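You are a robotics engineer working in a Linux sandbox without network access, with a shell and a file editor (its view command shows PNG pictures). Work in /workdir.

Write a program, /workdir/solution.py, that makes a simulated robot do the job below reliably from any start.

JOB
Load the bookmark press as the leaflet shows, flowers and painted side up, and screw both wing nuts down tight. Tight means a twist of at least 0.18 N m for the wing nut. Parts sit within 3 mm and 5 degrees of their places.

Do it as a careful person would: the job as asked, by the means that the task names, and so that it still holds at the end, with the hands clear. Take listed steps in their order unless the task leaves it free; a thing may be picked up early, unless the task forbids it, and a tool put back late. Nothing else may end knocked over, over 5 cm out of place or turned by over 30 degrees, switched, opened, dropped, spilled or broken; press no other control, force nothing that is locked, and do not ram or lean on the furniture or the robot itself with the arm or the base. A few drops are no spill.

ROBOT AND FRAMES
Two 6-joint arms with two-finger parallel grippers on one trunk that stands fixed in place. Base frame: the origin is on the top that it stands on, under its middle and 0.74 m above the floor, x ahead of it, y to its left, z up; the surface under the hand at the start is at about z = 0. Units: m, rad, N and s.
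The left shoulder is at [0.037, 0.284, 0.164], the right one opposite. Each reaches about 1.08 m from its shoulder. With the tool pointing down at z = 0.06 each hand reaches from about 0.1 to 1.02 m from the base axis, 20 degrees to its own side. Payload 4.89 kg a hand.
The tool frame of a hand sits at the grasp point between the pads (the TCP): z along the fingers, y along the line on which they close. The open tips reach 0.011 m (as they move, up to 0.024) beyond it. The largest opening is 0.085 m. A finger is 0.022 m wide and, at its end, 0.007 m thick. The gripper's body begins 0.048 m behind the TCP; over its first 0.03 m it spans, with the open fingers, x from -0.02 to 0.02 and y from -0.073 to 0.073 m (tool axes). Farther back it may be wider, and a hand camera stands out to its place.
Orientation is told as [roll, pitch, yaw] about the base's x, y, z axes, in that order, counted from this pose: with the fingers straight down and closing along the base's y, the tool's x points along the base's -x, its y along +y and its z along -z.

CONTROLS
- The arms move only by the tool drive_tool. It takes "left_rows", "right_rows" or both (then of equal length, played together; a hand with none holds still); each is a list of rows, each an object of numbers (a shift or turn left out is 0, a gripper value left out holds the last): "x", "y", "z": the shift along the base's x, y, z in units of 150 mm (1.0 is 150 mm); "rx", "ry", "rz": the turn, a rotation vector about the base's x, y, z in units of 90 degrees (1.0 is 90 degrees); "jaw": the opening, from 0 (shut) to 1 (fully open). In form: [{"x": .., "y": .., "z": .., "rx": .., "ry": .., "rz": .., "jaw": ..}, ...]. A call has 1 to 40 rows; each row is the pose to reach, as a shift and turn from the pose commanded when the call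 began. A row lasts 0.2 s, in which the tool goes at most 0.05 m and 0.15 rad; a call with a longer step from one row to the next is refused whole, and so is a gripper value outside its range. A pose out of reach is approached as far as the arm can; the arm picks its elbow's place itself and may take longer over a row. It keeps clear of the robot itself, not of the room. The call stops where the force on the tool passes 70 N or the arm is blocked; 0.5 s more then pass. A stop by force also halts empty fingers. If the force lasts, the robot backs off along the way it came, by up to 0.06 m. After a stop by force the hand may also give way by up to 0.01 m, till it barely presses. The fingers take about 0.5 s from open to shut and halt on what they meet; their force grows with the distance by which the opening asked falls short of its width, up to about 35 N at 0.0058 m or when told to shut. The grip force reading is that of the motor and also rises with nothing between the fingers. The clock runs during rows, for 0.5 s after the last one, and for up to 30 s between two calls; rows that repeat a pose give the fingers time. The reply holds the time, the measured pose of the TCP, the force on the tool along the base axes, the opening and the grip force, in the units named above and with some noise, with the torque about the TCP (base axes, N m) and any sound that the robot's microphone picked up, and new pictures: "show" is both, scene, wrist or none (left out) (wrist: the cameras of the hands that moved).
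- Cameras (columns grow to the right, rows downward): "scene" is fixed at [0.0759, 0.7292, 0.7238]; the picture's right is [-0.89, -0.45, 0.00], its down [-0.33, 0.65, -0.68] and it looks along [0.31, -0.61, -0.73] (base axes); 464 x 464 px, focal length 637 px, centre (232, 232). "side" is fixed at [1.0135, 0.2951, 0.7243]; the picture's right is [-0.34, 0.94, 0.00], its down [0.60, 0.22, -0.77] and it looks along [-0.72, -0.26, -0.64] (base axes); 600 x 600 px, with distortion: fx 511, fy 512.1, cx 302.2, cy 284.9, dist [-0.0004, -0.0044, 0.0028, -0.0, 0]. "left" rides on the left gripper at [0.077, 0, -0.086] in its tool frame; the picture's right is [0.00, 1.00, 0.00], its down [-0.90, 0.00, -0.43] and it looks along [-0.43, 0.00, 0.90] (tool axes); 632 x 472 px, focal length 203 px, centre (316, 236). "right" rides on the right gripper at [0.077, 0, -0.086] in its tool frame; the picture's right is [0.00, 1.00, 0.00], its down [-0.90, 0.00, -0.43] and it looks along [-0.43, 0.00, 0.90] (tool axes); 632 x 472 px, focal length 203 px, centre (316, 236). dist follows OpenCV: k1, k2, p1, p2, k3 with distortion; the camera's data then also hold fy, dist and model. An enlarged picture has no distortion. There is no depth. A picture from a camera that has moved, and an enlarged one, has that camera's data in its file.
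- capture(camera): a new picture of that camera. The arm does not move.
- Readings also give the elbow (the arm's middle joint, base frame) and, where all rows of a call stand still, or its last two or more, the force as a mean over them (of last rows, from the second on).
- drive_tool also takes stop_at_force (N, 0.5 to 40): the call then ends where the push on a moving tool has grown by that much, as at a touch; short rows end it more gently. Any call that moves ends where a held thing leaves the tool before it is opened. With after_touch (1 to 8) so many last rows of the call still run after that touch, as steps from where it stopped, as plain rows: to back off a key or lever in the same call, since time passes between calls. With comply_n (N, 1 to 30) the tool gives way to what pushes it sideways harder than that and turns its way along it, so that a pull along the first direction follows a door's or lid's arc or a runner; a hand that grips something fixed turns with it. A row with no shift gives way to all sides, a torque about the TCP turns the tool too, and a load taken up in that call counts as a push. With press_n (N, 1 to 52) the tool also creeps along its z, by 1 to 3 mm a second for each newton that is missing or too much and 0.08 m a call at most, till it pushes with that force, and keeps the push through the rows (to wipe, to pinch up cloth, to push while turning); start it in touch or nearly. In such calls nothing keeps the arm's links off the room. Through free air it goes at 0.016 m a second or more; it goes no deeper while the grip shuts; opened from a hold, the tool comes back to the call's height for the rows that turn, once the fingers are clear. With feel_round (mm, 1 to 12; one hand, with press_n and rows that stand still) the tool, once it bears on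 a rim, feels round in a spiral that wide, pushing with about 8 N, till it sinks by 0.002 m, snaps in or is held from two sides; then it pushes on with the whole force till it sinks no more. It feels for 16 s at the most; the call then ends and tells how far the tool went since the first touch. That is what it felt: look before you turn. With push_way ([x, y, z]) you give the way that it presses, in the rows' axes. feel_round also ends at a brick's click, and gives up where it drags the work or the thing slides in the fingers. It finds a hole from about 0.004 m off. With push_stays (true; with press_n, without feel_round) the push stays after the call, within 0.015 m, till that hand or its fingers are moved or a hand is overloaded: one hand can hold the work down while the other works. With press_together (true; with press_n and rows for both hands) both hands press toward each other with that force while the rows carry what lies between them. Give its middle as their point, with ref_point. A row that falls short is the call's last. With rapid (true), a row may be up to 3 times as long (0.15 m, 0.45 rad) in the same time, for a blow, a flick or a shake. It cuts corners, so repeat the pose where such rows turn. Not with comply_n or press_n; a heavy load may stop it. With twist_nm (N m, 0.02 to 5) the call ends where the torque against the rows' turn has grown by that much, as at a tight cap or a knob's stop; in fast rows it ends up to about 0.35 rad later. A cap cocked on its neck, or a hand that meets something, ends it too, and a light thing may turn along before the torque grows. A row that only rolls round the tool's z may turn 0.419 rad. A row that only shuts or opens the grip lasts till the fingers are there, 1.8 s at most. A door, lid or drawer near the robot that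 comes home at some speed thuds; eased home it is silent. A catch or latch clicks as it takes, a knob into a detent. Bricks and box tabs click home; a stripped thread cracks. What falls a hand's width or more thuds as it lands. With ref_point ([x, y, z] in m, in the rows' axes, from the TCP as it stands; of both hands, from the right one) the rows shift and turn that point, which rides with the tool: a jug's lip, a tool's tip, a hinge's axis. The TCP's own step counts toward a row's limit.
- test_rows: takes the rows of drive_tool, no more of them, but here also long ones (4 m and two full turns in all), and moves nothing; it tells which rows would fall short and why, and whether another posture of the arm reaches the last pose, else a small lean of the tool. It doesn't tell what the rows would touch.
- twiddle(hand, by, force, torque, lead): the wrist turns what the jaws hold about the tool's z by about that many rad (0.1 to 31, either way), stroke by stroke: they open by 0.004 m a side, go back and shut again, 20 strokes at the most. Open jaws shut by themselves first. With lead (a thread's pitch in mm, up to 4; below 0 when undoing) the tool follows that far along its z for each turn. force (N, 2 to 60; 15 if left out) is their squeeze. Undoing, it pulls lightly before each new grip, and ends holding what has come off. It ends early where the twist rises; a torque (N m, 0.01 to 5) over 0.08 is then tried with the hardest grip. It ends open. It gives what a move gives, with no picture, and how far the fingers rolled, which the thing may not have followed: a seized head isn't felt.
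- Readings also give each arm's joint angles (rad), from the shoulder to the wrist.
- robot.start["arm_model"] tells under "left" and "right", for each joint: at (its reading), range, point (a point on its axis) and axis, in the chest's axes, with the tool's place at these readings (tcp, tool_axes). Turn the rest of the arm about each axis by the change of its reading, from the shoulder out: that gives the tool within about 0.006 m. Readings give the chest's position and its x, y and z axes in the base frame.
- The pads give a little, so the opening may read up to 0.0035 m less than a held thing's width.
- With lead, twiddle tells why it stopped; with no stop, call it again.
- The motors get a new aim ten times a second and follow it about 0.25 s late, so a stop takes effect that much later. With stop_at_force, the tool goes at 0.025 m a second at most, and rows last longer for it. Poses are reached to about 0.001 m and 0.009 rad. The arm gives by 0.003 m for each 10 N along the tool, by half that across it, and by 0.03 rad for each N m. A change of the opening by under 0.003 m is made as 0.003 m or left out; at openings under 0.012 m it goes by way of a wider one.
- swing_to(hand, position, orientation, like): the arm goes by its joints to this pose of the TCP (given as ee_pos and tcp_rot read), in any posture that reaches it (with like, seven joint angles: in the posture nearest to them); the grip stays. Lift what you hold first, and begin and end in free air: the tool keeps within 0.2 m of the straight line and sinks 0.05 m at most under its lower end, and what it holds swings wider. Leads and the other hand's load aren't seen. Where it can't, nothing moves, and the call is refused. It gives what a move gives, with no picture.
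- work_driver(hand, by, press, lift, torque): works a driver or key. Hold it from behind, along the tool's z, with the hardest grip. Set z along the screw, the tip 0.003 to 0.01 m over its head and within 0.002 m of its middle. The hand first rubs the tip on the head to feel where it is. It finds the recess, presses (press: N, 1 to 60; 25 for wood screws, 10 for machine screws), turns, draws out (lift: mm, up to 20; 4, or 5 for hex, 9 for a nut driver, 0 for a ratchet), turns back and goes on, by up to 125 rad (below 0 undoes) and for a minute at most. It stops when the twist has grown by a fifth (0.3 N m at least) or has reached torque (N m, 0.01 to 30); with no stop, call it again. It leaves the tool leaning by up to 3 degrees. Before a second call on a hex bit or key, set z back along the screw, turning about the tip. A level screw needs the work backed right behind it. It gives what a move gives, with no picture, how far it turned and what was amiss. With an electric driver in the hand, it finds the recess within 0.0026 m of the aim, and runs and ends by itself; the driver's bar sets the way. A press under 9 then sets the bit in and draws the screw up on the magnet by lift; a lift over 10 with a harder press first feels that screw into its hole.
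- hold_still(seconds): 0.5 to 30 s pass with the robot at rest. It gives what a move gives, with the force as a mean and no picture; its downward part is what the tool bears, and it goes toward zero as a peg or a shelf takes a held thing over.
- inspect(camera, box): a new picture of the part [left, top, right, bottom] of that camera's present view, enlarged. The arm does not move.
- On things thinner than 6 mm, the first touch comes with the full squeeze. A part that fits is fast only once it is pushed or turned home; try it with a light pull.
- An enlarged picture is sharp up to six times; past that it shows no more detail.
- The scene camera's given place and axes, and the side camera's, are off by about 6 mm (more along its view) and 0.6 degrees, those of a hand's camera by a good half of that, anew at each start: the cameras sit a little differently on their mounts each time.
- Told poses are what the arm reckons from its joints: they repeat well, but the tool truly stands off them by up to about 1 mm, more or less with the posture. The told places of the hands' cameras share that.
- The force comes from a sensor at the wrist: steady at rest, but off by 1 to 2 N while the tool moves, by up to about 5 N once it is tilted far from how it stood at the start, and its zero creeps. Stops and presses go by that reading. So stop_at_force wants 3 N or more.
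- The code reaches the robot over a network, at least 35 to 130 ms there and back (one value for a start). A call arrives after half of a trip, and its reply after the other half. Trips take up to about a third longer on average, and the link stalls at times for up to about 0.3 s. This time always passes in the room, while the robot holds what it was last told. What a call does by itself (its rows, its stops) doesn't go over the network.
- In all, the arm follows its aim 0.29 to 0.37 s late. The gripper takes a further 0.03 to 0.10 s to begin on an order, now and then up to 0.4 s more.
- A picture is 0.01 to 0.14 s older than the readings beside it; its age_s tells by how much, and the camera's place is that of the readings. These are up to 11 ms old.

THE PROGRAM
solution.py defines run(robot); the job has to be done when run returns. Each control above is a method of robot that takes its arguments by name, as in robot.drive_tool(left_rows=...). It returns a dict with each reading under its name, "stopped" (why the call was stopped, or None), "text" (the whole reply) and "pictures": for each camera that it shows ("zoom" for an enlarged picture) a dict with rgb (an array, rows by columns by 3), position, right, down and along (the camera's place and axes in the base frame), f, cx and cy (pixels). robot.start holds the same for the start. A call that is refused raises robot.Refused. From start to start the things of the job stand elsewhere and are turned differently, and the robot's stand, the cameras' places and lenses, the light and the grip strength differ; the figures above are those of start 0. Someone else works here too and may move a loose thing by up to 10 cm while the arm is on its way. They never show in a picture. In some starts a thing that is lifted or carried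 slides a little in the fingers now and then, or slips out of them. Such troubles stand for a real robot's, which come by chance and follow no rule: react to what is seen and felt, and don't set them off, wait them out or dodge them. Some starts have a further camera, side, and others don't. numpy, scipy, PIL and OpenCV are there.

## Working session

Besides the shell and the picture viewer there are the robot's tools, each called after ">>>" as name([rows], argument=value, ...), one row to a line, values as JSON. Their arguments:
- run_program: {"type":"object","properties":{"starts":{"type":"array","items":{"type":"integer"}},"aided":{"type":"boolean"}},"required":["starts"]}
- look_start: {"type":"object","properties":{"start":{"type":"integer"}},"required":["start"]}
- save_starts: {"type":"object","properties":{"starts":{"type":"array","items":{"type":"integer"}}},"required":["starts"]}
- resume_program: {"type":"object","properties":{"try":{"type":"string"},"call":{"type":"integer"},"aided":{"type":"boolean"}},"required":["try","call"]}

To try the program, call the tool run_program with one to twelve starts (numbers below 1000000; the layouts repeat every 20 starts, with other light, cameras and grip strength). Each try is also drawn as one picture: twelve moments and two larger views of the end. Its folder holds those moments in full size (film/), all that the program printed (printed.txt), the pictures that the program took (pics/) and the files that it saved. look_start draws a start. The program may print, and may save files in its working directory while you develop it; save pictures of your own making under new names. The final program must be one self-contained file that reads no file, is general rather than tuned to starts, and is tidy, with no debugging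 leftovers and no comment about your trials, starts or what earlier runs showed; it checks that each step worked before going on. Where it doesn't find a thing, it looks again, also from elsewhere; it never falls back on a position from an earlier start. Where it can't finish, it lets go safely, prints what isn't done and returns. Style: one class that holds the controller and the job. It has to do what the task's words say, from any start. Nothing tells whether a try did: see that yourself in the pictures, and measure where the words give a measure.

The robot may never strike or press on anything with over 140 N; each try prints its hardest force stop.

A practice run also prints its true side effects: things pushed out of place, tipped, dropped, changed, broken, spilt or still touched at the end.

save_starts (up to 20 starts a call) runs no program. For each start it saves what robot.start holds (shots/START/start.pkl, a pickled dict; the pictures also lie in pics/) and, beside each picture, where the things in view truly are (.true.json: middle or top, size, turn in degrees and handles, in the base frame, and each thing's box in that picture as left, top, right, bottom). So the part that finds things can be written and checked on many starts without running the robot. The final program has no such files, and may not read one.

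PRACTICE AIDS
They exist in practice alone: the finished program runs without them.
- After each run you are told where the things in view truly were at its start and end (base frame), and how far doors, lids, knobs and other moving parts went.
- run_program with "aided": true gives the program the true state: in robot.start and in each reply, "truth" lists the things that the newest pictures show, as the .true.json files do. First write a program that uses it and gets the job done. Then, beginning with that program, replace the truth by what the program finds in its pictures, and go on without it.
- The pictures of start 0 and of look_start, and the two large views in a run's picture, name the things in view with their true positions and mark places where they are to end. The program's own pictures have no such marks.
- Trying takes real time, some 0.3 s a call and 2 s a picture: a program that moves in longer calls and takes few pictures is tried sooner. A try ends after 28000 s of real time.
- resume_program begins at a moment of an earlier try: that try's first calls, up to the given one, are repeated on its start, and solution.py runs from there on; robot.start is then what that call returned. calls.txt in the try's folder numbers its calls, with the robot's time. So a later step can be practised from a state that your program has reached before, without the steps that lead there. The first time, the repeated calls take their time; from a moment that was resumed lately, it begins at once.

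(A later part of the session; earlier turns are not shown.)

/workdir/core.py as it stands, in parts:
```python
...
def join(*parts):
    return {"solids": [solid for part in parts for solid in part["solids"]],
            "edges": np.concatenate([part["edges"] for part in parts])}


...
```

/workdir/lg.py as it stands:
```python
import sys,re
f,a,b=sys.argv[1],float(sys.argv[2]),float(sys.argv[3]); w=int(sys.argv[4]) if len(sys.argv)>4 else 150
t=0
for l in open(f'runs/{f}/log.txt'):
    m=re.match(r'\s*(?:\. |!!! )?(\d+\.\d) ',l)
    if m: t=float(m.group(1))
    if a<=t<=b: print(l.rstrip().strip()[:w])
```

>>> run_program(starts=[300,302,308,310,311,312,313,314,316,318], aided=true)

```text
start 300: the program ran to its end; ended at 1154 s after 777 calls; force stops 0; side effects: none; picture: runs/048_start300/film.png
truly, at the start (base frame, m): bookmark press base middle [0.322, 0.044, 0.031], turned 18.0 degrees; corrugated card middle [0.337, 0.252, 0.021], turned -7.0 degrees; pansy blotter middle [0.345, -0.341, 0.022], turned -2.0 degrees; corrugated card middle [0.349, -0.257, 0.021], turned -2.0 degrees; daisy blotter middle [0.358, 0.419, 0.022], turned -7.0 degrees; corrugated card middle [0.348, 0.335, 0.021], turned -7.0 degrees; painted press board middle [0.352, -0.173, 0.025], turned -2.0 degrees; wing nut middle [0.48, 0.139, 0.007], turned -33.0 degrees; wing nut middle [0.472, -0.039, 0.007], turned -117.0 degrees; bookmark press leaflet middle [0.614, 0.014, 0.133], turned -91.0 degrees; blotter rest board middle [0.316, -0.256, 0.01], turned -92.0 degrees; pencil sharpener crank middle [0.937, -0.21, 0.119], turned to -0.0 degrees (shut 0.0, open 360.0); pencil sharpener shavings tray middle [0.876, -0.21, 0.021], slid to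 0.0 (shut 0.0, open 0.055); card rest board middle [0.315, 0.34, 0.01], turned -97.0 degrees; brush washer bowl middle [0.96, 0.202, 0.083], turned 90.0 degrees; brush washer scrub mat middle [0.96, 0.2, 0.057], turned to -0.0 degrees (shut 0.0, open 360.0)
truly, at the end (base frame, m): bookmark press base middle [0.322, 0.044, 0.031], turned 17.0 degrees; corrugated card middle [0.322, 0.045, 0.031], turned 17.0 degrees; pansy blotter middle [0.322, 0.045, 0.026], turned 17.0 degrees; corrugated card middle [0.322, 0.045, 0.022], turned 17.0 degrees; daisy blotter middle [0.323, 0.045, 0.035], turned 16.0 degrees; corrugated card middle [0.322, 0.045, 0.04], turned 16.0 degrees; painted press board middle [0.323, 0.045, 0.048], turned 17.0 degrees; wing nut middle [0.397, 0.067, 0.063], turned -49.0 degrees; wing nut middle [0.248, 0.022, 0.063], turned -47.0 degrees; card rest board middle [0.315, 0.34, 0.01], turned -97.0 degrees
truly, parts that move: pencil sharpener crank turns from 0 (shut) to 360 (open) degrees: -0 at the start, -0 to -0 on the way, -0 at the end; pencil sharpener shavings tray slides from 0 (shut) to 55 (open) mm: 0 at the start, 0 to 0 on the way, 0 at the end; brush washer scrub mat turns from 0 (shut) to 360 (open) degrees: -0 at the start, -0 to -0 on the way, -0 at the end
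The press is loaded and both wing nuts are tight.
537 see_held_nut: the wing nut is not seen in the

start 302: the program ran to its end; ended at 1096 s after 737 calls; force stops 0; side effects: none; picture: runs/048_start302/film.png
truly, at the start (base frame, m): bookmark press base middle [0.371, 0.034, 0.031], turned 104.0 degrees; corrugated card middle [0.349, 0.265, 0.021], turned -1.0 degrees; pansy blotter middle [0.388, -0.319, 0.022], turned 0.0 degrees; corrugated card middle [0.388, -0.235, 0.021], turned 0.0 degrees; daisy blotter middle [0.353, 0.433, 0.022], turned -1.0 degrees; corrugated card middle [0.351, 0.349, 0.021], turned -1.0 degrees; painted press board middle [0.388, -0.151, 0.025], turned 0.0 degrees; wing nut middle [0.396, 0.192, 0.007], turned -10.0 degrees; wing nut middle [0.193, -0.153, 0.007], turned -105.0 degrees; bookmark press leaflet middle [0.608, 0.044, 0.133], turned -90.0 degrees; brush washer bowl middle [0.96, 0.202, 0.083], turned 90.0 degrees; brush washer scrub mat middle [0.96, 0.2, 0.057], turned to -0.0 degrees (shut 0.0, open 360.0); bud vase middle [0.85, 0.0, 0.067], turned 0.0 degrees; pencil sharpener crank middle [0.937, -0.21, 0.119], turned to -0.0 degrees (shut 0.0, open 360.0); brush washer middle [0.979, 0.2, 0.026], turned 90.0 degrees; paint palette middle [0.9, 0.43, 0.006], turned 12.0 degrees
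truly, at the end (base frame, m): bookmark press base middle [0.372, 0.033, 0.031], turned 104.0 degrees; corrugated card middle [0.372, 0.033, 0.031], turned -76.0 degrees; pansy blotter middle [0.372, 0.034, 0.026], turned -76.0 degrees; corrugated card middle [0.372, 0.034, 0.022], turned -76.0 degrees; daisy blotter middle [0.372, 0.033, 0.035], turned -76.0 degrees; corrugated card middle [0.372, 0.033, 0.04], turned -76.0 degrees; painted press board middle [0.373, 0.034, 0.048], turned -76.0 degrees; wing nut middle [0.354, 0.109, 0.063], turned -52.0 degrees; wing nut middle [0.391, -0.042, 0.063], turned -50.0 degrees; card rest board middle [0.318, 0.35, 0.01], turned -91.0 degrees
truly, parts that move: brush washer scrub mat turns from 0 (shut) to 360 (open) degrees: -0 at the start, -0 to -0 on the way, -0 at the end; pencil sharpener crank turns from 0 (shut) to 360 (open) degrees: -0 at the start, -0 to -0 on the way, -0 at the end
The press is loaded and both wing nuts are tight.

start 308: the program ran to its end; ended at 1114 s after 784 calls; force stops 0; side effects: none; picture: runs/048_start308/film.png
truly, at the start (base frame, m): bookmark press base middle [0.261, -0.128, 0.031], turned -155.0 degrees; corrugated card middle [0.332, 0.104, 0.021], turned 6.0 degrees; pansy blotter middle [0.317, -0.481, 0.022], turned -6.0 degrees; corrugated card middle [0.325, -0.397, 0.021], turned -6.0 degrees; daisy blotter middle [0.316, 0.271, 0.022], turned 6.0 degrees; corrugated card middle [0.324, 0.187, 0.021], turned 6.0 degrees; painted press board middle [0.333, -0.313, 0.025], turned -6.0 degrees; wing nut middle [0.361, 0.004, 0.007], turned -10.0 degrees; wing nut middle [0.196, -0.42, 0.016], turned -82.0 degrees; bookmark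 press leaflet middle [0.568, -0.1, 0.133], turned -91.0 degrees; blotter rest board middle [0.292, -0.394, 0.01], turned -96.0 degrees; card rest board middle [0.291, 0.184, 0.01], turned -84.0 degrees
truly, at the end (base frame, m): bookmark press base middle [0.262, -0.125, 0.031], turned -157.0 degrees; corrugated card middle [0.262, -0.126, 0.031], turned 23.0 degrees; pansy blotter middle [0.262, -0.125, 0.026], turned 23.0 degrees; corrugated card middle [0.262, -0.125, 0.022], turned 23.0 degrees; daisy blotter middle [0.262, -0.125, 0.035], turned 23.0 degrees; corrugated card middle [0.262, -0.125, 0.04], turned 23.0 degrees; painted press board middle [0.262, -0.125, 0.048], turned 23.0 degrees; wing nut middle [0.334, -0.095, 0.063], turned -47.0 degrees; wing nut middle [0.19, -0.156, 0.063], turned -44.0 degrees
truly, parts that move: pencil sharpener shavings tray slides from 0 (shut) to 55 (open) mm: 0 at the start, 0 to 0 on the way, 0 at the end
The press is loaded and both wing nuts are tight.

start 310: the program ran to its end; ended at 1115 s after 773 calls; force stops 0; side effects: none; picture: runs/048_start310/film.png
truly, at the start (base frame, m): bookmark press base middle [0.354, 0.027, 0.031], turned -56.0 degrees; corrugated card middle [0.316, 0.258, 0.021], turned -11.0 degrees; pansy blotter middle [0.383, -0.304, 0.022], turned 3.0 degrees; corrugated card middle [0.378, -0.22, 0.021], turned 3.0 degrees; daisy blotter middle [0.349, 0.423, 0.022], turned -11.0 degrees; corrugated card middle [0.333, 0.34, 0.021], turned -11.0 degrees; painted press board middle [0.373, -0.136, 0.025], turned 3.0 degrees; wing nut middle [0.266, 0.159, 0.007], turned -109.0 degrees; wing nut middle [0.164, -0.162, 0.007], turned 48.0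 degrees; bookmark press leaflet middle [0.612, 0.075, 0.133], turned -89.0 degrees; blotter rest board middle [0.345, -0.222, 0.01], turned -87.0 degrees
truly, at the end (base frame, m): bookmark press base middle [0.355, 0.027, 0.031], turned -56.0 degrees; corrugated card middle [0.354, 0.027, 0.031], turned -56.0 degrees; pansy blotter middle [0.354, 0.027, 0.026], turned -56.0 degrees; corrugated card middle [0.354, 0.028, 0.022], turned -56.0 degrees; daisy blotter middle [0.354, 0.027, 0.035], turned -56.0 degrees; corrugated card middle [0.355, 0.027, 0.04], turned -56.0 degrees; painted press board middle [0.355, 0.027, 0.048], turned -57.0 degrees; wing nut middle [0.311, 0.092, 0.063], turned -51.0 degrees; wing nut middle [0.398, -0.038, 0.063], turned -47.0 degrees
The press is loaded and both wing nuts are tight.

start 311: the program ran to its end; ended at 1043 s after 739 calls; force stops 0; side effects: none; picture: runs/048_start311/film.png
truly, at the start (base frame, m): bookmark press base middle [0.329, -0.005, 0.031], turned -142.0 degrees; corrugated card middle [0.328, 0.192, 0.021], turned -2.0 degrees; pansy blotter middle [0.376, -0.353, 0.022], turned 11.0 degrees; corrugated card middle [0.36, -0.27, 0.021], turned 11.0 degrees; daisy blotter middle [0.335, 0.36, 0.022], turned -2.0 degrees; corrugated card middle [0.332, 0.276, 0.021], turned -2.0 degrees; painted press board middle [0.345, -0.188, 0.025], turned 11.0 degrees; wing nut middle [0.461, 0.115, 0.007], turned -151.0 degrees; wing nut middle [0.231, -0.36, 0.016], turned 126.0 degrees; bookmark press leaflet middle [0.607, 0.0, 0.133], turned -90.0 degrees; blotter rest board middle [0.328, -0.276, 0.01], turned -79.0 degrees; bud vase middle [0.85, -0.05, 0.067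], turned 0.0 degrees; card rest board middle [0.299, 0.278, 0.01], turned -92.0 degrees
truly, at the end (base frame, m): bookmark press base middle [0.329, -0.004, 0.031], turned -146.0 degrees; corrugated card middle [0.329, -0.004, 0.031], turned 34.0 degrees; pansy blotter middle [0.33, -0.003, 0.026], turned 34.0 degrees; corrugated card middle [0.33, -0.003, 0.022], turned 34.0 degrees; daisy blotter middle [0.329, -0.003, 0.035], turned 34.0 degrees; corrugated card middle [0.329, -0.004, 0.04], turned 34.0 degrees; painted press board middle [0.33, -0.003, 0.048], turned 34.0 degrees; wing nut middle [0.394, 0.041, 0.063], turned 125.0 degrees; wing nut middle [0.265, -0.048, 0.063], turned 134.0 degrees
The press is loaded and both wing nuts are tight.
760 take_nut: the right hand does not hold its par

start 312: the program ran to its end; ended at 1131 s after 794 calls; force stops 0; side effects: none; picture: runs/048_start312/film.png
truly, at the start (base frame, m): bookmark press base middle [0.363, 0.03, 0.031], turned -86.0 degrees; corrugated card middle [0.347, 0.245, 0.021], turned 12.0 degrees; pansy blotter middle [0.388, -0.319, 0.022], turned 0.0 degrees; corrugated card middle [0.388, -0.235, 0.021], turned 0.0 degrees; daisy blotter middle [0.312, 0.409, 0.022], turned 12.0 degrees; corrugated card middle [0.329, 0.327, 0.021], turned 12.0 degrees; painted press board middle [0.388, -0.151, 0.025], turned 0.0 degrees; wing nut middle [0.256, 0.118, 0.007], turned 113.0 degrees; wing nut middle [0.194, -0.157, 0.007], turned 83.0 degrees; bookmark press leaflet middle [0.609, 0.078, 0.133], turned -89.0 degrees; brush washer plug middle [0.824, 0.2, 0.06], turned 90.0 degrees; blotter rest board middle [0.355, -0.235, 0.01], turned -90.0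 degrees; bud vase middle [0.85, 0.0, 0.067], turned 0.0 degrees; card rest board middle [0.297, 0.32, 0.01], turned -78.0 degrees; pencil sharpener crank middle [0.937, -0.21, 0.119], turned to -0.0 degrees (shut 0.0, open 360.0)
truly, at the end (base frame, m): bookmark press base middle [0.36, 0.03, 0.031], turned -88.0 degrees; corrugated card middle [0.36, 0.029, 0.031], turned -88.0 degrees; pansy blotter middle [0.359, 0.029, 0.026], turned -88.0 degrees; corrugated card middle [0.36, 0.029, 0.022], turned -88.0 degrees; daisy blotter middle [0.36, 0.03, 0.035], turned -88.0 degrees; corrugated card middle [0.36, 0.03, 0.04], turned -88.0 degrees; painted press board middle [0.36, 0.03, 0.048], turned -88.0 degrees; wing nut middle [0.358, 0.108, 0.063], turned -56.0 degrees; wing nut middle [0.363, -0.048, 0.063], turned -48.0 degrees
truly, parts that move: pencil sharpener crank turns from 0 (shut) to 360 (open) degrees: -0 at the start, -0 to -0 on the way, -0 at the end
The press is loaded and both wing nuts are tight.
169 slip_on: row 7 (right hand): SLIP; the command; 506 see_held_nut: the wing nut is not seen in the

start 313: the program ran to its end; ended at 1180 s after 811 calls; force stops 0; side effects: none; picture: runs/048_start313/film.png
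truly, at the start (base frame, m): bookmark press base middle [0.332, 0.079, 0.031], turned -82.0 degrees; corrugated card middle [0.376, 0.26, 0.021], turned -1.0 degrees; pansy blotter middle [0.363, -0.317, 0.022], turned 20.0 degrees; corrugated card middle [0.334, -0.238, 0.021], turned 20.0 degrees; daisy blotter middle [0.378, 0.428, 0.022], turned -1.0 degrees; corrugated card middle [0.377, 0.344, 0.021], turned -1.0 degrees; painted press board middle [0.306, -0.159, 0.025], turned 20.0 degrees; wing nut middle [0.172, 0.196, 0.007], turned 88.0 degrees; wing nut middle [0.239, -0.349, 0.016], turned 21.0 degrees; bookmark press leaflet middle [0.611, 0.044, 0.133], turned -90.0 degrees; blotter rest board middle [0.303, -0.249, 0.01], turned -70.0 degrees; brush washer plug middle [0.824, 0.2, 0.06], turned 90.0 degrees; card rest board middle [0.344, 0.344, 0.01], turned -91.0 degrees
truly, at the end (base frame, m): bookmark press base middle [0.332, 0.078, 0.031], turned -82.0 degrees; corrugated card middle [0.332, 0.078, 0.031], turned -83.0 degrees; pansy blotter middle [0.331, 0.078, 0.026], turned -83.0 degrees; corrugated card middle [0.332, 0.078, 0.022], turned -83.0 degrees; daisy blotter middle [0.332, 0.077, 0.035], turned -83.0 degrees; corrugated card middle [0.331, 0.077, 0.04], turned -83.0 degrees; painted press board middle [0.331, 0.078, 0.048], turned -82.0 degrees; wing nut middle [0.322, 0.156, 0.063], turned -44.0 degrees; wing nut middle [0.342, 0.001, 0.063], turned -43.0 degrees; card rest board middle [0.344, 0.344, 0.01], turned -91.0 degrees
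The press is loaded and both wing nuts are tight.
497 see_held_nut: the wing nut is not seen in the ; 810 take_nut: the left hand does not hold its part

start 314: the program ran to its end; ended at 1475 s after 1075 calls; force stops 0; side effects: none; picture: runs/048_start314/film.png
truly, at the start (base frame, m): bookmark press base middle [0.275, -0.003, 0.031], turned 23.0 degrees; corrugated card middle [0.323, 0.201, 0.021], turned -4.0 degrees; pansy blotter middle [0.329, -0.387, 0.022], turned 5.0 degrees; corrugated card middle [0.321, -0.304, 0.021], turned 5.0 degrees; daisy blotter middle [0.335, 0.369, 0.022], turned -4.0 degrees; corrugated card middle [0.329, 0.285, 0.021], turned -4.0 degrees; painted press board middle [0.314, -0.22, 0.025], turned 5.0 degrees; wing nut middle [0.195, 0.397, 0.016], turned 29.0 degrees; wing nut middle [0.119, -0.14, 0.007], turned 66.0 degrees; bookmark press leaflet middle [0.565, -0.002, 0.133], turned -92.0 degrees; brush washer plug middle [0.774, 0.15, 0.06], turned 90.0 degrees; brush washer cord middle [0.813, 0.145, 0.009]; bud vase middle [0.8, -0.05, 0.067], turned 0.0 degrees; card rest board middle [0.296, 0.287, 0.01], turned -94.0 degrees; blotter rest board middle [0.289, -0.306, 0.01], turned -85.0 degrees; brush washer bowl middle [0.91, 0.152, 0.083], turned 90.0 degrees
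truly, at the end (base frame, m): bookmark press base middle [0.277, -0.004, 0.031], turned 21.0 degrees; corrugated card middle [0.276, -0.004, 0.031], turned 21.0 degrees; pansy blotter middle [0.276, -0.003, 0.026], turned 21.0 degrees; corrugated card middle [0.277, -0.004, 0.022], turned 21.0 degrees; daisy blotter middle [0.276, -0.004, 0.035], turned 21.0 degrees; corrugated card middle [0.276, -0.004, 0.04], turned 21.0 degrees; painted press board middle [0.276, -0.003, 0.048], turned 21.0 degrees; wing nut middle [0.204, -0.032, 0.063], turned -47.0 degrees; wing nut middle [0.349, 0.024, 0.063], turned -44.0 degrees
truly, parts that move: pencil sharpener crank turns from 0 (shut) to 360 (open) degrees: -0 at the start, -0 to -0 on the way, -0 at the end
The press is loaded and both wing nuts are tight.
133 slip_on: the right hand does not hold its part; 172 slip_on: row 8 (right hand): SLIP; the command; 208 slip_on: row 13 (right hand): SLIP; the comman; 338 slip_on: row 7 (left hand): SLIP; the commande; 482 take_sheet: row 4 (right hand): SLIP; the comm; 512 take_sheet: row 4 (right hand): SLIP; the comm; 642 set_down: row

start 316: the program ran to its end; ended at 1446 s after 1141 calls; force stops 0; side effects: none; picture: runs/048_start316/film.png
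truly, at the start (base frame, m): bookmark press base middle [0.294, 0.111, 0.031], turned 143.0 degrees; corrugated card middle [0.305, 0.299, 0.021], turned -4.0 degrees; pansy blotter middle [0.324, -0.263, 0.022], turned 14.0 degrees; corrugated card middle [0.305, -0.181, 0.021], turned 14.0 degrees; daisy blotter middle [0.318, 0.467, 0.022], turned -4.0 degrees; corrugated card middle [0.311, 0.383, 0.021], turned -4.0 degrees; painted press board middle [0.285, -0.1, 0.025], turned 14.0 degrees; wing nut middle [0.168, 0.342, 0.016], turned -74.0 degrees; wing nut middle [0.111, -0.112, 0.016], turned -52.0 degrees; bookmark press leaflet middle [0.567, 0.098, 0.133], turned -91.0 degrees; brush washer plug middle [0.774, 0.25, 0.06], turned 90.0 degrees; pencil sharpener crank middle [0.887, -0.16, 0.119], turned to -0.0 degrees (shut 0.0, open 360.0); blotter rest board middle [0.272, -0.189, 0.01], turned -76.0 degrees; bud vase middle [0.8, 0.05, 0.067], turned 0.0 degrees; brush washer bowl middle [0.91, 0.252, 0.083], turned 90.0 degrees; paint palette middle [0.85, 0.48, 0.006], turned 12.0 degrees
truly, at the end (base frame, m): bookmark press base middle [0.297, 0.111, 0.031], turned 141.0 degrees; corrugated card middle [0.297, 0.111, 0.04], turned -39.0 degrees; pansy blotter middle [0.297, 0.111, 0.026], turned -39.0 degrees; corrugated card middle [0.297, 0.111, 0.022], turned -39.0 degrees; daisy blotter middle [0.298, 0.111, 0.035], turned -39.0 degrees; corrugated card middle [0.297, 0.111, 0.031], turned -39.0 degrees; painted press board middle [0.298, 0.111, 0.048], turned -39.0 degrees; wing nut middle [0.236, 0.16, 0.063], turned 130.0 degrees; wing nut middle [0.358, 0.063, 0.063], turned -54.0 degrees
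truly, parts that move: pencil sharpener crank turns from 0 (shut) to 360 (open) degrees: -0 at the start, -0 to -0 on the way, -0 at the end; brush washer scrub mat turns from 0 (shut) to 360 (open) degrees: -0 at the start, -0 to -0 on the way, -0 at the end
The press is loaded and both wing nuts are tight.
456 see_held_nut: the wing nut is not seen in the ; 554 see_held_nut: the wing nut is not seen in the ; 622 take_nut: the wing nut is no longer where it w; 724 see_held_nut: the wing nut is not seen in the

start 318: the program ran to its end; ended at 1368 s after 979 calls; force stops 0; side effects: none; picture: runs/048_start318/film.png
truly, at the start (base frame, m): bookmark press base middle [0.317, 0.001, 0.031], turned 125.0 degrees; corrugated card middle [0.309, 0.182, 0.021], turned 5.0 degrees; pansy blotter middle [0.338, -0.369, 0.022], turned 0.0 degrees; corrugated card middle [0.338, -0.285, 0.021], turned 0.0 degrees; daisy blotter middle [0.293, 0.349, 0.022], turned 5.0 degrees; corrugated card middle [0.301, 0.265, 0.021], turned 5.0 degrees; painted press board middle [0.338, -0.201, 0.025], turned 0.0 degrees; wing nut middle [0.12, 0.19, 0.007], turned 161.0 degrees; wing nut middle [0.115, -0.17, 0.007], turned 121.0 degrees; bookmark press leaflet middle [0.565, -0.04, 0.133], turned -91.0 degrees; bud vase middle [0.8, -0.05, 0.067], turned 0.0 degrees; pencil sharpener crank middle [0.887, -0.26, 0.119], turned to -0.0 degrees (shut 0.0, open 360.0); blotter rest board middle [0.305, -0.285, 0.01], turned -90.0 degrees; paint tube middle [0.89, -0.06, 0.064], turned 90.0 degrees; brush washer bowl middle [0.91, 0.152, 0.083], turned 90.0 degrees; brush washer scrub mat middle [0.91, 0.15, 0.057], turned to -0.0 degrees (shut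 0.0, open 360.0)
truly, at the end (base frame, m): bookmark press base middle [0.319, 0.001, 0.031], turned 125.0 degrees; corrugated card middle [0.319, 0.001, 0.031], turned -55.0 degrees; pansy blotter middle [0.319, 0.0, 0.026], turned -56.0 degrees; corrugated card middle [0.319, 0.0, 0.022], turned -55.0 degrees; daisy blotter middle [0.319, 0.0, 0.035], turned -55.0 degrees; corrugated card middle [0.319, 0.0, 0.04], turned -55.0 degrees; painted press board middle [0.32, 0.001, 0.048], turned -55.0 degrees; wing nut middle [0.275, 0.065, 0.063], turned -45.0 degrees; wing nut middle [0.364, -0.063, 0.063], turned 102.0 degrees
truly, parts that move: pencil sharpener crank turns from 0 (shut) to 360 (open) degrees: -0 at the start, -0 to -0 on the way, -0 at the end; brush washer scrub mat turns from 0 (shut) to 360 (open) degrees: -0 at the start, -0 to -0 on the way, -0 at the end
The press is loaded and both wing nuts are tight.
588 see_nut_on_bolt: the wing nut is not seen on i; 716 set_down: the right hand does not hold its par
```

```bash
cd /workdir && python3 - <<'EOF'
for r in ('047_start302','048_start302'):
    L=[l.split() for l in open(f'runs/{r}/calls.txt')]
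    s=''; last=0
    for l in L:
        t=float(l[1])
        if t>430:
            if t-last>40: s+=f' [{l[0]}:{t:.0f}]'; last=t
            s+={'drive_tool':'d','test_rows':'t','capture':'C','inspect':'i'}.get(l[3],'?')
    print(r,s,'\n')
EOF
grep -v "^ *\. \|find_slabs\|see_held_sheet\|see_board\|TINT\|pinches\|stroke_start\|best_nut\|examine" runs/048_start318/log.txt | awk '/ fasten/{p=1} p' | cut -c1-140 | head -70
```

```text
047_start302  [330:431]ddddCidtdCiidtdCtdCtdCtdCtddtdCtdCt [365:475]dCtdCdtdCitdCitddCidddddddCit [394:519]dddddtdCitdCitddCidddddddCitt [423:559]dCiiddddddddddtdCitdCitdtdddddddd [456:601]ddddddddddddddddddd [475:642]dddddddddddddddddd [493:684]dddddddddddddddddd [511:724]dddddddddddtdCitdCiddtdCtdCdtdCtdCtdCt [549:771]dCtddtdCtdCtdCtdCdtdCitdCitd [577:812]dCiddddddddddtdCitdCitddCidddd [607:854]dddCitdddddtdCitdCitddCidddd [635:895]dddCittdCiidddddddddtdCitdCiddtdCt [669:936]dCtdtddddddddddddddddddd [693:979]ddddddddddddddddddd [712:1020]dddddddddddddddd [728:1063]ddddddddddddddddddddtdCitdCitddt [760:1105]dCitdCiddtdCtdCtdtddddddddddddddtdCit [797:1149]dCidtdd 

048_start302  [312:431]dddddCidtdCiidtdCtdCtdCtdCtddtdCt [345:473]dCtdCtdCdtdCitdCitddCiddddd [372:514]ddCitdddddtdCitdCitddCidddd [399:554]dddCittdCiidddddddddtdCitdCitdtddd [433:594]dddddddddddddddddddd [453:636]ddddddddddddddddd [470:678]dddddddddddddddddd [488:720]ddddddddddddddtdCitdCidtdCtdCtdCtdCt [524:764]ddtdCtdCtdCtdCdtdCitdCitddCidd [554:804]dddddCitdddddtdCitdCitddCid [581:844]ddddddCittdCiiddddddddddtdCitdCit [614:885]dtddddddddddddddddddd [635:926]ddddddddddddddddd [652:966]dddddddddddddddddd [670:1011]ddddddddddddddddddddtdCitdCitddt [702:1054]dCitdCitdtddddddddddddddtdCitdCidt [736:1095]dd 

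 395.0 fasten
   395.0 find_nut
     -> see_press  True [0.67, 0.67, 0.67, 0.56] [317.4 1.5 0.0 h-54.5 t0.0]
     -> steel_spots  ([ 0.113  -0.1721  0.01  ] [0.122  0.1879 0.01  ] [ 0.08   -0.3671  0.01  ] [0.125  0.3889 0.01  ] [ 0.08   -0.4841  0.
   -> find_nut  [114.6 -170.5 6.8 h121.2 t90.1]  
   451.3 take_nut [114.6 -170.5 6.8 h121.2 t90.1]
     HOLD 0.0319 40.4 4.4
     -> see_held_nut  [-1.6 -0.2 20.2 h-90.6 t109.6] [0.68, 0.65, 0.42, 0.41] 
   -> take_nut  (right [-1.6 -0.2 20.2 h-90.6 t109.6])  
   476.5 set_down right [-1.6 -0.2 20.2 h-90.6 t109.6]
   490.8 find_nut
         TRUTH wing nut (0.329, -0.368, 0.018) -89.0 0
   -> find_nut  [328.0 -368.1 18.1 h91.1 t1.4]  
   502.0 take_nut [328.0 -368.1 18.1 h91.1 t1.4]
     HOLD 0.0319 41.0 4.4
     -> see_held_nut  [0.2 -0.3 21.7 h90.2 t179.2] [0.66, 0.66, 0.41, 0.4] 
   -> take_nut  (right [0.2 -0.3 21.7 h90.2 t179.2])  
   521.3 start_thread right [0.2 -0.3 21.7 h90.2 t179.2]
     -> see_held_nut  [0.2 -0.3 21.7 h90.4 t178.9] [0.65, 0.65, 0.41, 0.39] 
     -> see_bolt  [ 0.3626 -0.0625  0.063 ] [0.65, 0.65, 0.36] 
     -> see_held_nut  [0.3 -0.3 21.8 h90.4 t178.7] [0.66, 0.66, 0.38, 0.37] 
     -> see_press  True [0.55, 0.55, 0.55, 0.51] [317.6 0.9 0.0 h-54.6 t0.0]
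     -> see_held_nut  [0.3 -0.3 21.8 h90.5 t178.9] [0.66, 0.66, 0.44, 0.37] 
     -> see_bolt  [ 0.3627 -0.0631  0.063 ] [0.63, 0.63, 0.37] 
   552.7 tighten 1
     552.7 see_nut_on_bolt 1
           TRUTH wing nut (0.377, -0.147, 0.007) 99.0 90
       -> see_press  True [0.71, 0.71, 0.71, 0.62] [317.4 1.2 0.0 h-54.4 t0.0]
       -> see_press  True [0.71, 0.71, 0.71, 0.63] [317.5 1.1 0.0 h-54.5 t0.0]
       -> see_bolt  [ 0.3621 -0.0622  0.063 ] [0.62, 0.6, 0.51] 
     !!! 587.8 see_nut_on_bolt the wing nut is not seen on its bolt
 592.4 fasten
   592.4 find_nut
     -> see_press  True [0.68, 0.68, 0.68, 0.57] [317.4 1.4 0.0 h-54.5 t0.0]
     -> steel_spots  ([ 0.374  -0.1511  0.01  ] [0.122  0.1879 0.01  ] [0.05   0.4819 0.01  ] [0.125  0.3889 0.01  ] [ 0.08   -0.4841  0.01 
   -> find_nut  [376.4 -148.0 6.9 h98.7 t89.4]  
   647.1 take_nut [376.4 -148.0 6.9 h98.7 t89.4]
     HOLD 0.0176 26.7 5.2
     -> see_held_nut  [-0.3 -0.9 15.9 h173.1 t89.0] [0.52, 0.48, 0.47, 0.46] 
   -> take_nut  (right [-0.3 -0.9 15.9 h173.1 t89.0])  
   666.5 set_down right [-0.3 -0.9 15.9 h173.1 t89.0]
   679.6 find_nut
         TRUTH wing nut (0.328, -0.362, 0.016) -98.0 90
   -> find_nut  [327.6 -362.6 15.7 h-98.5 t92.5]  
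   689.1 take_nut [327.6 -362.6 15.7 h-98.5 t92.5]
     HOLD 0.0315 39.2 4.7
     -> see_held_nut  [-5.2 -0.1 16.0 h-92.7 t90.2] [0.63, 0.59, 0.43, 0.41] 
   -> take_nut  (right [-5.2 -0.1 16.0 h-92.7 t90.2])  
   709.1 set_down right [-5.2 -0.1 16.0 h-92.7 t90.2]
   !!! 716.4 set_down the right hand does not hold its part
 720.8 fasten
   720.8 find_nut
         TRUTH wing nut (0.35, -0.365, 0.018) 14.0 0
   -> find_nut  [349.6 -365.4 18.0 h13.8 t0.7]  
   731.7 take_nut [349.6 -365.4 18.0 h13.8 t0.7]
     HOLD 0.0319 41.8 5.0
     -> see_held_nut  [-0.0 -0.3 21.5 h90.2 t179.2] [0.67, 0.66, 0.45, 0.37] 
   -> take_nut  (right [-0.0 -0.3 21.5 h90.2 t179.2])  
   750.6 start_thread right [-0.0 -0.3 21.5 h90.2 t179.2]
     -> see_held_nut  [-0.1 -0.3 21.6 h90.2 t178.7] [0.66, 0.66, 0.45, 0.36] 
     -> see_bolt  [ 0.3622 -0.0627  0.063 ] [0.64, 0.64, 0.3] 
   770.5 tighten 1
     770.5 see_nut_on_bolt 1
           TRUTH bookmark press base (0.318, 0.002, 0.031) 125.0 0
           TRUTH corrugated card (0.317, 0.002, 0.031) -55.0 0
           TRUTH pansy blotter (0.317, 0.002, 0.026) -56.0 0
           TRUTH corrugated card (0.317, 0.001, 0.022) -55.0 0
           TRUTH painted press board (0.317, 0.002, 0.048) -55.0 0
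           TRUTH wing nut (0.362, -0.062, 0.068) 5.0 0
     -> see_nut_on_bolt  [361.5 -63.0 67.9 h5.2 t0.4]  
```

```bash
cd /workdir && python3 lg.py 048_start318 521 556 210 | grep -v "see_held\|see_press"; echo; python3 lg.py 048_start318 750 771 210 | grep "^\. "; echo; python3 lg.py 048_start318 709 720 210 | grep "^\. \|TRUTH"; echo; sed -n '548,575p;655,675p' runs/047_start302/calls.txt | awk '{printf "%s:%s%s ",$1,$2,substr($4,1,1)}'; echo;  sed -n '765,803p' runs/047_start302/calls.txt | awk '{printf "%s:%s%s ",$1,$2,substr($4,1,1)}'
```

```text
521.3 start_thread right [0.2 -0.3 21.7 h90.2 t179.2]
-> stroke_start  1.658
-> best_nut  ([363.3 -62.3 108.4 h-175.4 t1.2] 0.6548) [0.65, 0.65, 0.41, 0.39]
-> see_bolt  [ 0.3626 -0.0625  0.063 ] [0.65, 0.65, 0.36]
. 532.9 {'stop_at_force': 3} row 8 (right hand): F by as muc [0.362, -0.0615, 0.0929] 1.656 F [-0.1, -0.4, 0.9] Mz -0.01 w 0.0319 []
-> best_nut  ([363.0 -62.4 208.1 h-175.4 t1.5] 0.657) [0.66, 0.66, 0.38, 0.37]
-> best_nut  ([363.2 -63.1 108.2 h-175.3 t1.3] 0.6604) [0.66, 0.66, 0.44, 0.37]
-> see_bolt  [ 0.3627 -0.0631  0.063 ] [0.63, 0.63, 0.37]
. 545.3 {'stop_at_force': 3} row 9 (right hand): F by as muc [0.3621, -0.0628, 0.0919] 1.66 F [-0.5, 0.0, 0.7] Mz 0.0 w 0.0315 []
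. 549.2 {'press_n': 3, 'twist_nm': 0.12, 'ref_point': [0.0004106432619297983, -0.00022651559834927266, -0.021785545610086925]}  [0.3628, -0.0629, 0.0917] -1.489 F [0.0, 0.7, 2.8] Mz -0.01 w 0.0315 []
552.7 tighten 1
552.7 see_nut_on_bolt 1
552.7 examine [ 0.3628 -0.0627  0.066 ] ((0 0))
TRUTH wing nut (0.377, -0.147, 0.007) 99.0 90
-> best_nut  ([365.7 -68.8 61.2 h118.5 t2.8] 0.2572) [0.26, 0.25, 0.23, 0.23]
-> examine  ([365.7 -68.8 61.2 h118.5 t2.8] 0.2572)

. 764.1 {'stop_at_force': 3} row 9 (right hand): F by as muc [0.3616, -0.0631, 0.0914] 1.663 F [-0.9, 0.0, -2.8] Mz 0.04 w 0.0319 []
. 768.1 {'press_n': 3, 'twist_nm': 0.12, 'ref_point': [0.0001811772801813487, 5.380387847930563e-05, -0.021631596186021486]}  [0.3617, -0.0621, 0.0903] -1.485 F [0.7, 2.2, 1.7] Mz 0.03 w 0.0319 []

. 716.4 {'stop_at_force': 3} row 13 (right hand): the held thing left the tool [0.3411, -0.3682, 0.0309] 0.012 F [-2.9, -3.9, 5.0] Mz -0.56 w 0.0063 []

548:764.1t 549:771.0d 550:771.2c 551:771.3t 552:775.3d 553:776.4d 554:776.5t 555:779.1d 556:779.2c 557:779.4t 558:781.5d 559:781.6c 560:781.8t 561:785.7d 562:785.8c 563:786.0t 564:792.7d 565:792.9c 566:796.5d 567:796.6t 568:799.2d 569:799.3c 570:799.4i 571:800.5t 572:804.5d 573:804.6c 574:804.8i 575:807.2t 655:920.4t 656:922.3d 657:922.5c 658:922.6i 659:922.9t 660:926.9d 661:927.0c 662:927.1i 663:929.1d 664:930.3d 665:930.4t 666:932.0d 667:932.1c 668:932.2t 669:936.2d 670:936.3c 671:937.8t 672:939.4d 673:939.5t 674:942.4d 675:943.6d 
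765:1110.1c 766:1110.2i 767:1112.2d 768:1113.4d 769:1113.5t 770:1115.1d 771:1115.2c 772:1115.3t 773:1119.3d 774:1119.4c 775:1121.1t 776:1122.7d 777:1122.8t 778:1124.8d 779:1125.9d 780:1127.1d 781:1128.2d 782:1129.4d 783:1132.2d 784:1133.7d 785:1134.7d 786:1135.7d 787:1136.6d 788:1137.8d 789:1139.8d 790:1140.9d 791:1142.5d 792:1142.7t 793:1144.2d 794:1144.3c 795:1144.5i 796:1144.8t 797:1148.8d 798:1148.9c 799:1149.1i 800:1151.0d 801:1151.2t 802:1154.1d 803:1155.3d 
```

```bash
cd /workdir && python3 - <<'EOF'
L=[l.split() for l in open('runs/047_start302/calls.txt')]
def show(a,b):
    print(a,' '.join((f"{float(L[i][1])-float(L[i-1][1]):.1f}" if L[i][3]=='drive_tool' else L[i][3][0]) for i in range(a-1,b)))
show(424,526); show(638,752)
L=[l.split() for l in open('runs/048_start302/calls.txt')]
show(405,505)
EOF
cat st.py | head -20; python3 st.py 039 040 041 044 048 2>&1 | cut -c1-200 | tail -40
```

```text
424 c i i 1.1 1.2 1.2 1.1 2.6 4.1 1.2 1.3 1.2 1.3 t 1.9 c i t 3.9 c i t 1.3 t 2.7 1.2 1.1 1.2 1.1 2.8 1.5 2.0 1.6 2.4 1.3 3.0 1.3 2.4 1.7 3.9 2.2 2.4 1.6 2.9 1.6 2.3 1.6 3.0 1.3 2.4 1.3 3.0 1.3 2.4 1.6 2.9 1.4 2.4 1.3 0.9 7.2 1.2 1.7 2.4 1.5 1.0 7.2 1.1 1.4 2.3 1.6 0.9 7.1 1.2 2.0 2.4 1.5 1.0 7.5 1.2 2.0 2.3 1.6 1.0 4.5 1.1 1.0 0.9 1.0 1.0 0.9 1.0 1.0 0.9 1.2 1.8 1.1 1.6 t 1.6 c i t
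638 c i t t 4.2 c i i 1.2 1.1 1.2 1.1 2.7 4.0 1.4 1.1 1.6 t 1.9 c i t 4.0 c i 2.0 1.2 t 1.6 c t 4.0 c t 1.6 t 2.9 1.2 1.1 1.2 1.1 3.0 1.6 1.9 1.4 2.5 1.5 3.0 1.3 2.3 1.6 3.0 1.3 2.4 1.5 3.8 1.3 2.4 1.3 3.0 1.3 2.4 1.5 3.0 1.3 2.4 1.5 3.0 1.3 2.4 1.5 1.0 7.1 1.2 1.8 2.3 1.6 0.9 7.2 1.1 1.8 2.5 1.6 0.9 7.2 1.1 1.8 2.4 1.5 1.0 8.3 1.2 2.0 2.3 1.6 0.9 5.1 1.0 0.9 1.0 1.0 1.1 0.9 1.0 0.9 1.0 1.1 1.8 1.2 1.3 t 1.5 c i t
405 t 3.6 c i i 1.2 1.1 1.2 1.1 2.8 4.3 1.4 1.2 1.3 t 1.9 c i t 3.9 c i t 1.4 t 2.7 1.2 1.2 1.1 1.2 2.9 1.6 2.0 1.4 2.4 1.5 3.7 1.4 2.4 1.3 3.0 1.3 2.4 1.3 3.0 1.3 2.4 1.5 3.5 1.3 2.4 1.6 2.9 1.4 2.5 1.5 3.5 1.3 2.4 1.6 2.9 1.6 2.3 1.6 0.9 10.0 1.3 1.8 2.3 1.6 0.9 7.2 1.1 1.8 2.3 1.6 0.9 7.2 1.2 1.8 2.3 1.6 1.0 4.9 1.0 1.0 1.0 0.9 1.0 1.0 0.9 1.0 1.0 1.1 1.4 1.2 1.5 t 1.6 c i
import sys,re,glob,numpy as np
for f in sorted(sum((glob.glob(f'runs/{p}*/log.txt') for p in sys.argv[1:]),[])):
    on=False;out=[]
    for l in open(f):
        s=l.strip()
        m=re.match(r'([\d.]+) (\w+) ?(\w*)',s)
        if m and m.group(2) in('start_thread','tighten','fasten','put_back','find_nut','set_down'):
            on=m.group(2)=='start_thread'
            if on: out.append('|'+m.group(3)[0])
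        if not on: continue
        if s.startswith('-> see_held_nut'): held=np.array([float(x) for x in re.findall(r'-?\d+\.\d',s)[:3]])
        if s.startswith('-> see_bolt') and 'None' not in s: top=np.array([float(x) for x in re.findall(r'-?\d\.\d*',s)[:3]])*1000
        if s.startswith('. ') and 'stop_at_force' in s:
            p,F=[np.array(eval(x)) for x in re.findall(r'\[[-\d., e]+\]',s)[:2]]
            yaw=float(re.search(r'\] (-?[\d.]+) F',s).group(1))
            X=-np.array([np.cos(yaw),np.sin(yaw)]);Y=np.array([-np.sin(yaw),np.cos(yaw)])
            d=p[:2]*1000+X*held[0]+Y*held[1]-top[:2]
            out.append(f'dz{p[2]*1000-held[2]-9-63:.1f}({d@X:.1f},{d@Y:.1f})')
        if s.startswith('. ') and 'press_n' in s: out.append('ok%.1f'%(eval(re.findall(r'\[[-\d., e]+\]',s)[1])[2]*1000-held[2]-72))
    print(f.split('/')[1],' '.join(out))
039_start10 |r dz-1.0(-0.7,-0.2) dz-3.0(-0.2,-0.2) ok-3.4 |l dz-2.6(0.1,0.6) ok-3.1
039_start13 |l dz-2.9(0.1,0.2) ok-3.7 |l |r dz-3.1(-0.2,0.4) ok-3.6
039_start17 |l dz-2.7(-0.6,0.1) ok-3.5 |l dz-2.4(-0.3,0.2) ok-3.1
039_start19 |l dz-2.9(-0.5,-0.3) ok-3.4 |r dz-3.3(0.1,-0.2) ok-3.6
040_start1 |r dz-2.7(0.1,0.2) ok-3.6 |l dz-2.7(-0.3,0.1) ok-3.4
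040_start11 |l dz-2.9(-0.9,-0.6) ok-3.6 |r dz-3.4(-0.3,0.6) ok-3.9
040_start12 |l dz-3.1(-0.6,0.3) ok-3.6 |r dz-3.3(0.0,-0.3) ok-3.8
040_start4 |l |r dz-3.6(0.2,-0.3) ok-4.4 |l |l dz-2.0(-0.7,-0.3) ok-2.7
040_start7 |r dz-2.5(0.0,0.4) ok-3.5 |l dz-2.9(-0.3,-0.4) ok-3.5
040_start9 |r dz-1.8(-0.0,0.2) ok-1.9 |r dz-2.9(-0.3,-0.4) ok-3.4 |l dz-1.4(0.1,-0.2) dz-1.1(0.7,0.0) dz-0.9(0.9,-0.2) dz-1.5(-0.5,0.7) ok-1.6
041_start205 |r dz-2.6(0.3,0.1) ok-3.1 |l dz-2.6(0.1,0.3) ok-3.0
041_start206 |l dz-3.0(-0.3,0.4) ok-3.5 |l dz-2.6(-0.5,-0.1) ok-3.6
041_start214 |r dz-2.9(-0.2,0.4) ok-3.4 |r dz-2.9(-0.4,-0.1) ok-3.3
041_start215 
041_start219 |l |l |l dz-2.7(-0.5,-0.4) ok-3.3 |r |r dz-3.0(0.1,-0.6) ok-3.5
041_start9 |l dz-2.4(0.1,0.2) ok-3.3 |r dz-3.2(-0.3,0.4) ok-3.8
044_start215 |l dz-2.9(-0.4,-0.7) ok-3.5 |l |l dz-3.3(-0.1,0.1) ok-3.7
044_start235 |l dz-2.9(-0.8,0.0) ok-3.5 |l dz-2.9(-0.2,0.1) ok-3.4
048_start300 |l dz-3.2(-0.1,0.3) ok-3.7 |r dz-3.1(0.6,0.0) ok-3.5
048_start302 |l dz-3.1(0.0,-0.3) ok-3.7 |r dz-3.0(0.3,0.1) ok-3.5
048_start308 |l dz-2.6(-0.7,0.0) ok-3.2 |l dz-3.0(0.3,0.3) ok-3.5
048_start310 |r dz-3.1(0.2,0.2) ok-3.6 |l dz-2.4(-0.5,-0.1) ok-3.3
048_start311 |l dz-3.2(-0.1,-0.0) ok-3.8 |l dz-2.9(0.5,-0.1) ok-3.5
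048_start312 |l dz-2.7(0.1,-0.1) ok-3.2 |r |r dz-3.2(-0.6,-0.0) ok-3.8
048_start313 |l dz-3.1(-0.4,0.2) ok-3.5 |l dz-2.7(-0.2,-0.5) ok-3.6
048_start314 |r dz-3.2(-0.7,-0.4) ok-3.9 |l |l dz-2.7(-0.2,-0.5) ok-3.4
048_start316 |r dz-2.9(-0.3,-0.3) ok-3.5 |r dz-2.9(-0.4,-0.2) ok-3.4
048_start318 |r dz-0.8(-0.8,0.2) dz-1.9(-0.1,0.3) ok-2.1 |r dz-2.2(0.2,0.3) ok-3.3 |r dz-3.1(0.1,-0.6) ok-3.8
```

```bash
cd /workdir && grep -n "def \|^class " core.py | head -150
```

```text
64:def rot(vector):
68:def unrot(matrix):
72:def wrap(angle):
76:def frame(place=(0, 0, 0), axes=np.eye(3)):
82:def level(x, y, z, yaw=0.0):
86:def tool_at(place, yaw=0.0, pitch=0.0, bank=0.0):
91:def apply(pose, points):
95:def shifted(pose, by):
99:def heading(pose):
103:def tilt(pose):
107:def gap(a, b):
112:def lean_and_yaw(tool):
118:def between(start, goal, step, long_way=False):
130:def box(x0, x1, y0, y1):
134:def grid(xs, ys):
138:def circle(radius, x=0.0, corners=16):
143:def prism(polygon, low, high, spacing=None, place=np.eye(4), rims=(-1, 1)):
154:    def fractions(length):
173:def join(*parts):
178:def solids_at(shape, pose):
182:def sheet_shape(kind):
188:def turned_over(kind, sheet):
193:def press_shape(top):
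201:def rest_board_shape():
207:def bolt_shape(length):
213:def nut_shape():
222:def finger_reach(opening):
227:def finger_corners(opening):
231:def gripper_shape(opening, spacing=None):
242:def gripper_points(opening):
248:def room(points, solids):
253:def lift_over(points, solids):
259:def hidden(eye, points, solids):
271:def outline(shape, pose, eye):
282:def told_pose(picture):
287:def project(view, points):
292:def in_sight(view, points):
298:def sample(image, pixels):
302:def chroma(colours):
307:def top_view(view, middle, half, cell):
319:def search(view, shape, guesses, radius, cell):
330:    def cells(points):
351:def edge_offsets(view, points, tangents, reach):
373:def fit(views, shape, guess, freedom, reach=0.003):
401:def distinct(sheets):
410:class BookmarkPress:
413:    def __init__(self, robot):
439:    def call(self, control, **arguments):
448:    def pose(self, hand):
452:    def opening(self, hand):
455:    def stack_top(self):
458:    def forward(self, hand, angles):
469:    def joints_for(self, hand, angles, goal):
482:    def clearance(self, hand, angles, opening):
504:    def route(self, hand, goals, opening=None, step=0.04):
524:    def rows(start, path):
533:    def from_base(self, place):
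537:    def plan(self, hand, goal, *further, opening=None):
539:        def thinned(poses, count):
555:    def follow(self, hand, path, **options):
567:    def go(self, hand, path):
573:    def travel(self, hand, goal):
576:    def travel_near(self, hand, goal):
581:    def move(self, hand, goal):
584:    def rise(self, hand, height):
587:    def settle(self, hand, goal):
595:    def lower(self, hand, goal, gently=0.008, force=3):
601:    def turn(self, hand, angle, pace, sink=0.0, **options):
607:    def ease_off(self, hand):
614:    def grip(self, hand, opening):
618:    def park(self, hand, tucked=False):
625:    def choose(self, hand, place=(0, 0)):
631:    def hands_for(self, place):
634:    def take_hold(self, hand, part, widths, rests):
645:    def holds(self, hand):
648:    def check_grip(self, hand):
652:    def release(self, hand):
657:    def put_back(self, hand):
668:    def let_go(self, hand):
680:    def persist(self, tries, step, *arguments):
694:    def view(self, hand, picture):
704:    def look(self, hand):
707:    def magnify(self, view, point, size):
717:    def survey(self, hand, stations):
726:    def tints(self, view, points):
733:    def coloured(self, view, kind, points):
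737:    def find_slabs(self, views, kind, guesses, radius, freedom):
749:    def any_way_round(self, views, kind, middle, radius, freedom, slope=0.0, bank=0.0):
754:    def may_lie(self, sheet):
758:    def look_twice(self, place):
768:    def find_on_rails(self, hand, views, depth_errors):
779:    def calibrate(self, hand, views, sheets):
794:        def unpack(values):
799:        def misses(values):
814:    def find_leaflet(self, views):
834:    def take_stock(self):
856:    def see_press(self, views):
866:    def see_board(self, views, place):
876:    def bolt(self, end):
879:    def see_bolt(self, view, end):
888:    def sight_bolts(self, hand, station, ends, see_load, heights):
905:    def recheck_press(self, hand):
912:    def levelled(self, views, kind, sheet, support):
923:    def top_side(self, views, kind, sheet):
936:    def trust(self, pose):
940:    def spot_sheet(self, views, kind, place):
942:        def possible(pose, support):
947:        def distance(pose):
963:    def find_sheet(self, kind):
976:    def things(self):
983:    def clutter(self):
986:    def pinches(self, kind, sheet):
1002:    def strokes(self, kind, sheet):
1029:    def draw_clear(self, kind, sheet):
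1053:    def take_sheet(self, kind, sheet):
1058:        def pinch(depth):
1061:        def look_again():
1088:    def take_by_faces(self, kind, sheet):
1109:    def hand_over(self, giver, kind, held):
1135:    def see_held_sheet(self, view, kind, held):
1152:    def slip_on(self, hand, kind, held):
1154:        def crosswise():
1158:        def tool_for(clearance):
1182:    def seated(self, kind):
1194:    def lay(self, kind):
1215:    def steel_spots(self, views):
1237:    def best_nut(self, views, starts, freedom):
1241:    def examine(self, place, attitudes):
1260:    def find_nut(self):
1262:        def places():
1287:    def ways_to_set_down(held):
1296:    def nut_pinches(self, nut):
1318:    def nut_grabs(self, nut):
1335:    def nut_grips(self, nut):
1344:    def take_nut(self, nut):
1375:    def ready_for_bolt(self, hand, held):
1379:    def set_down(self, hand, held):
1397:    def see_held_nut(self, view, held, least_support=0.3):
1410:    def stroke_start(self, hand, end):
1419:    def start_thread(self, hand, held):
1449:    def off_bolt(self, nut, end):
1452:    def see_nut_on_bolt(self, end):
1465:    def grip_wings(self, hand):
1469:    def screw_down(self, hand, nut, top_yaw, seated):
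1511:    def tighten(self, end):
1526:    def fasten(self):
1546:    def run(self):
1574:def run(robot):
```

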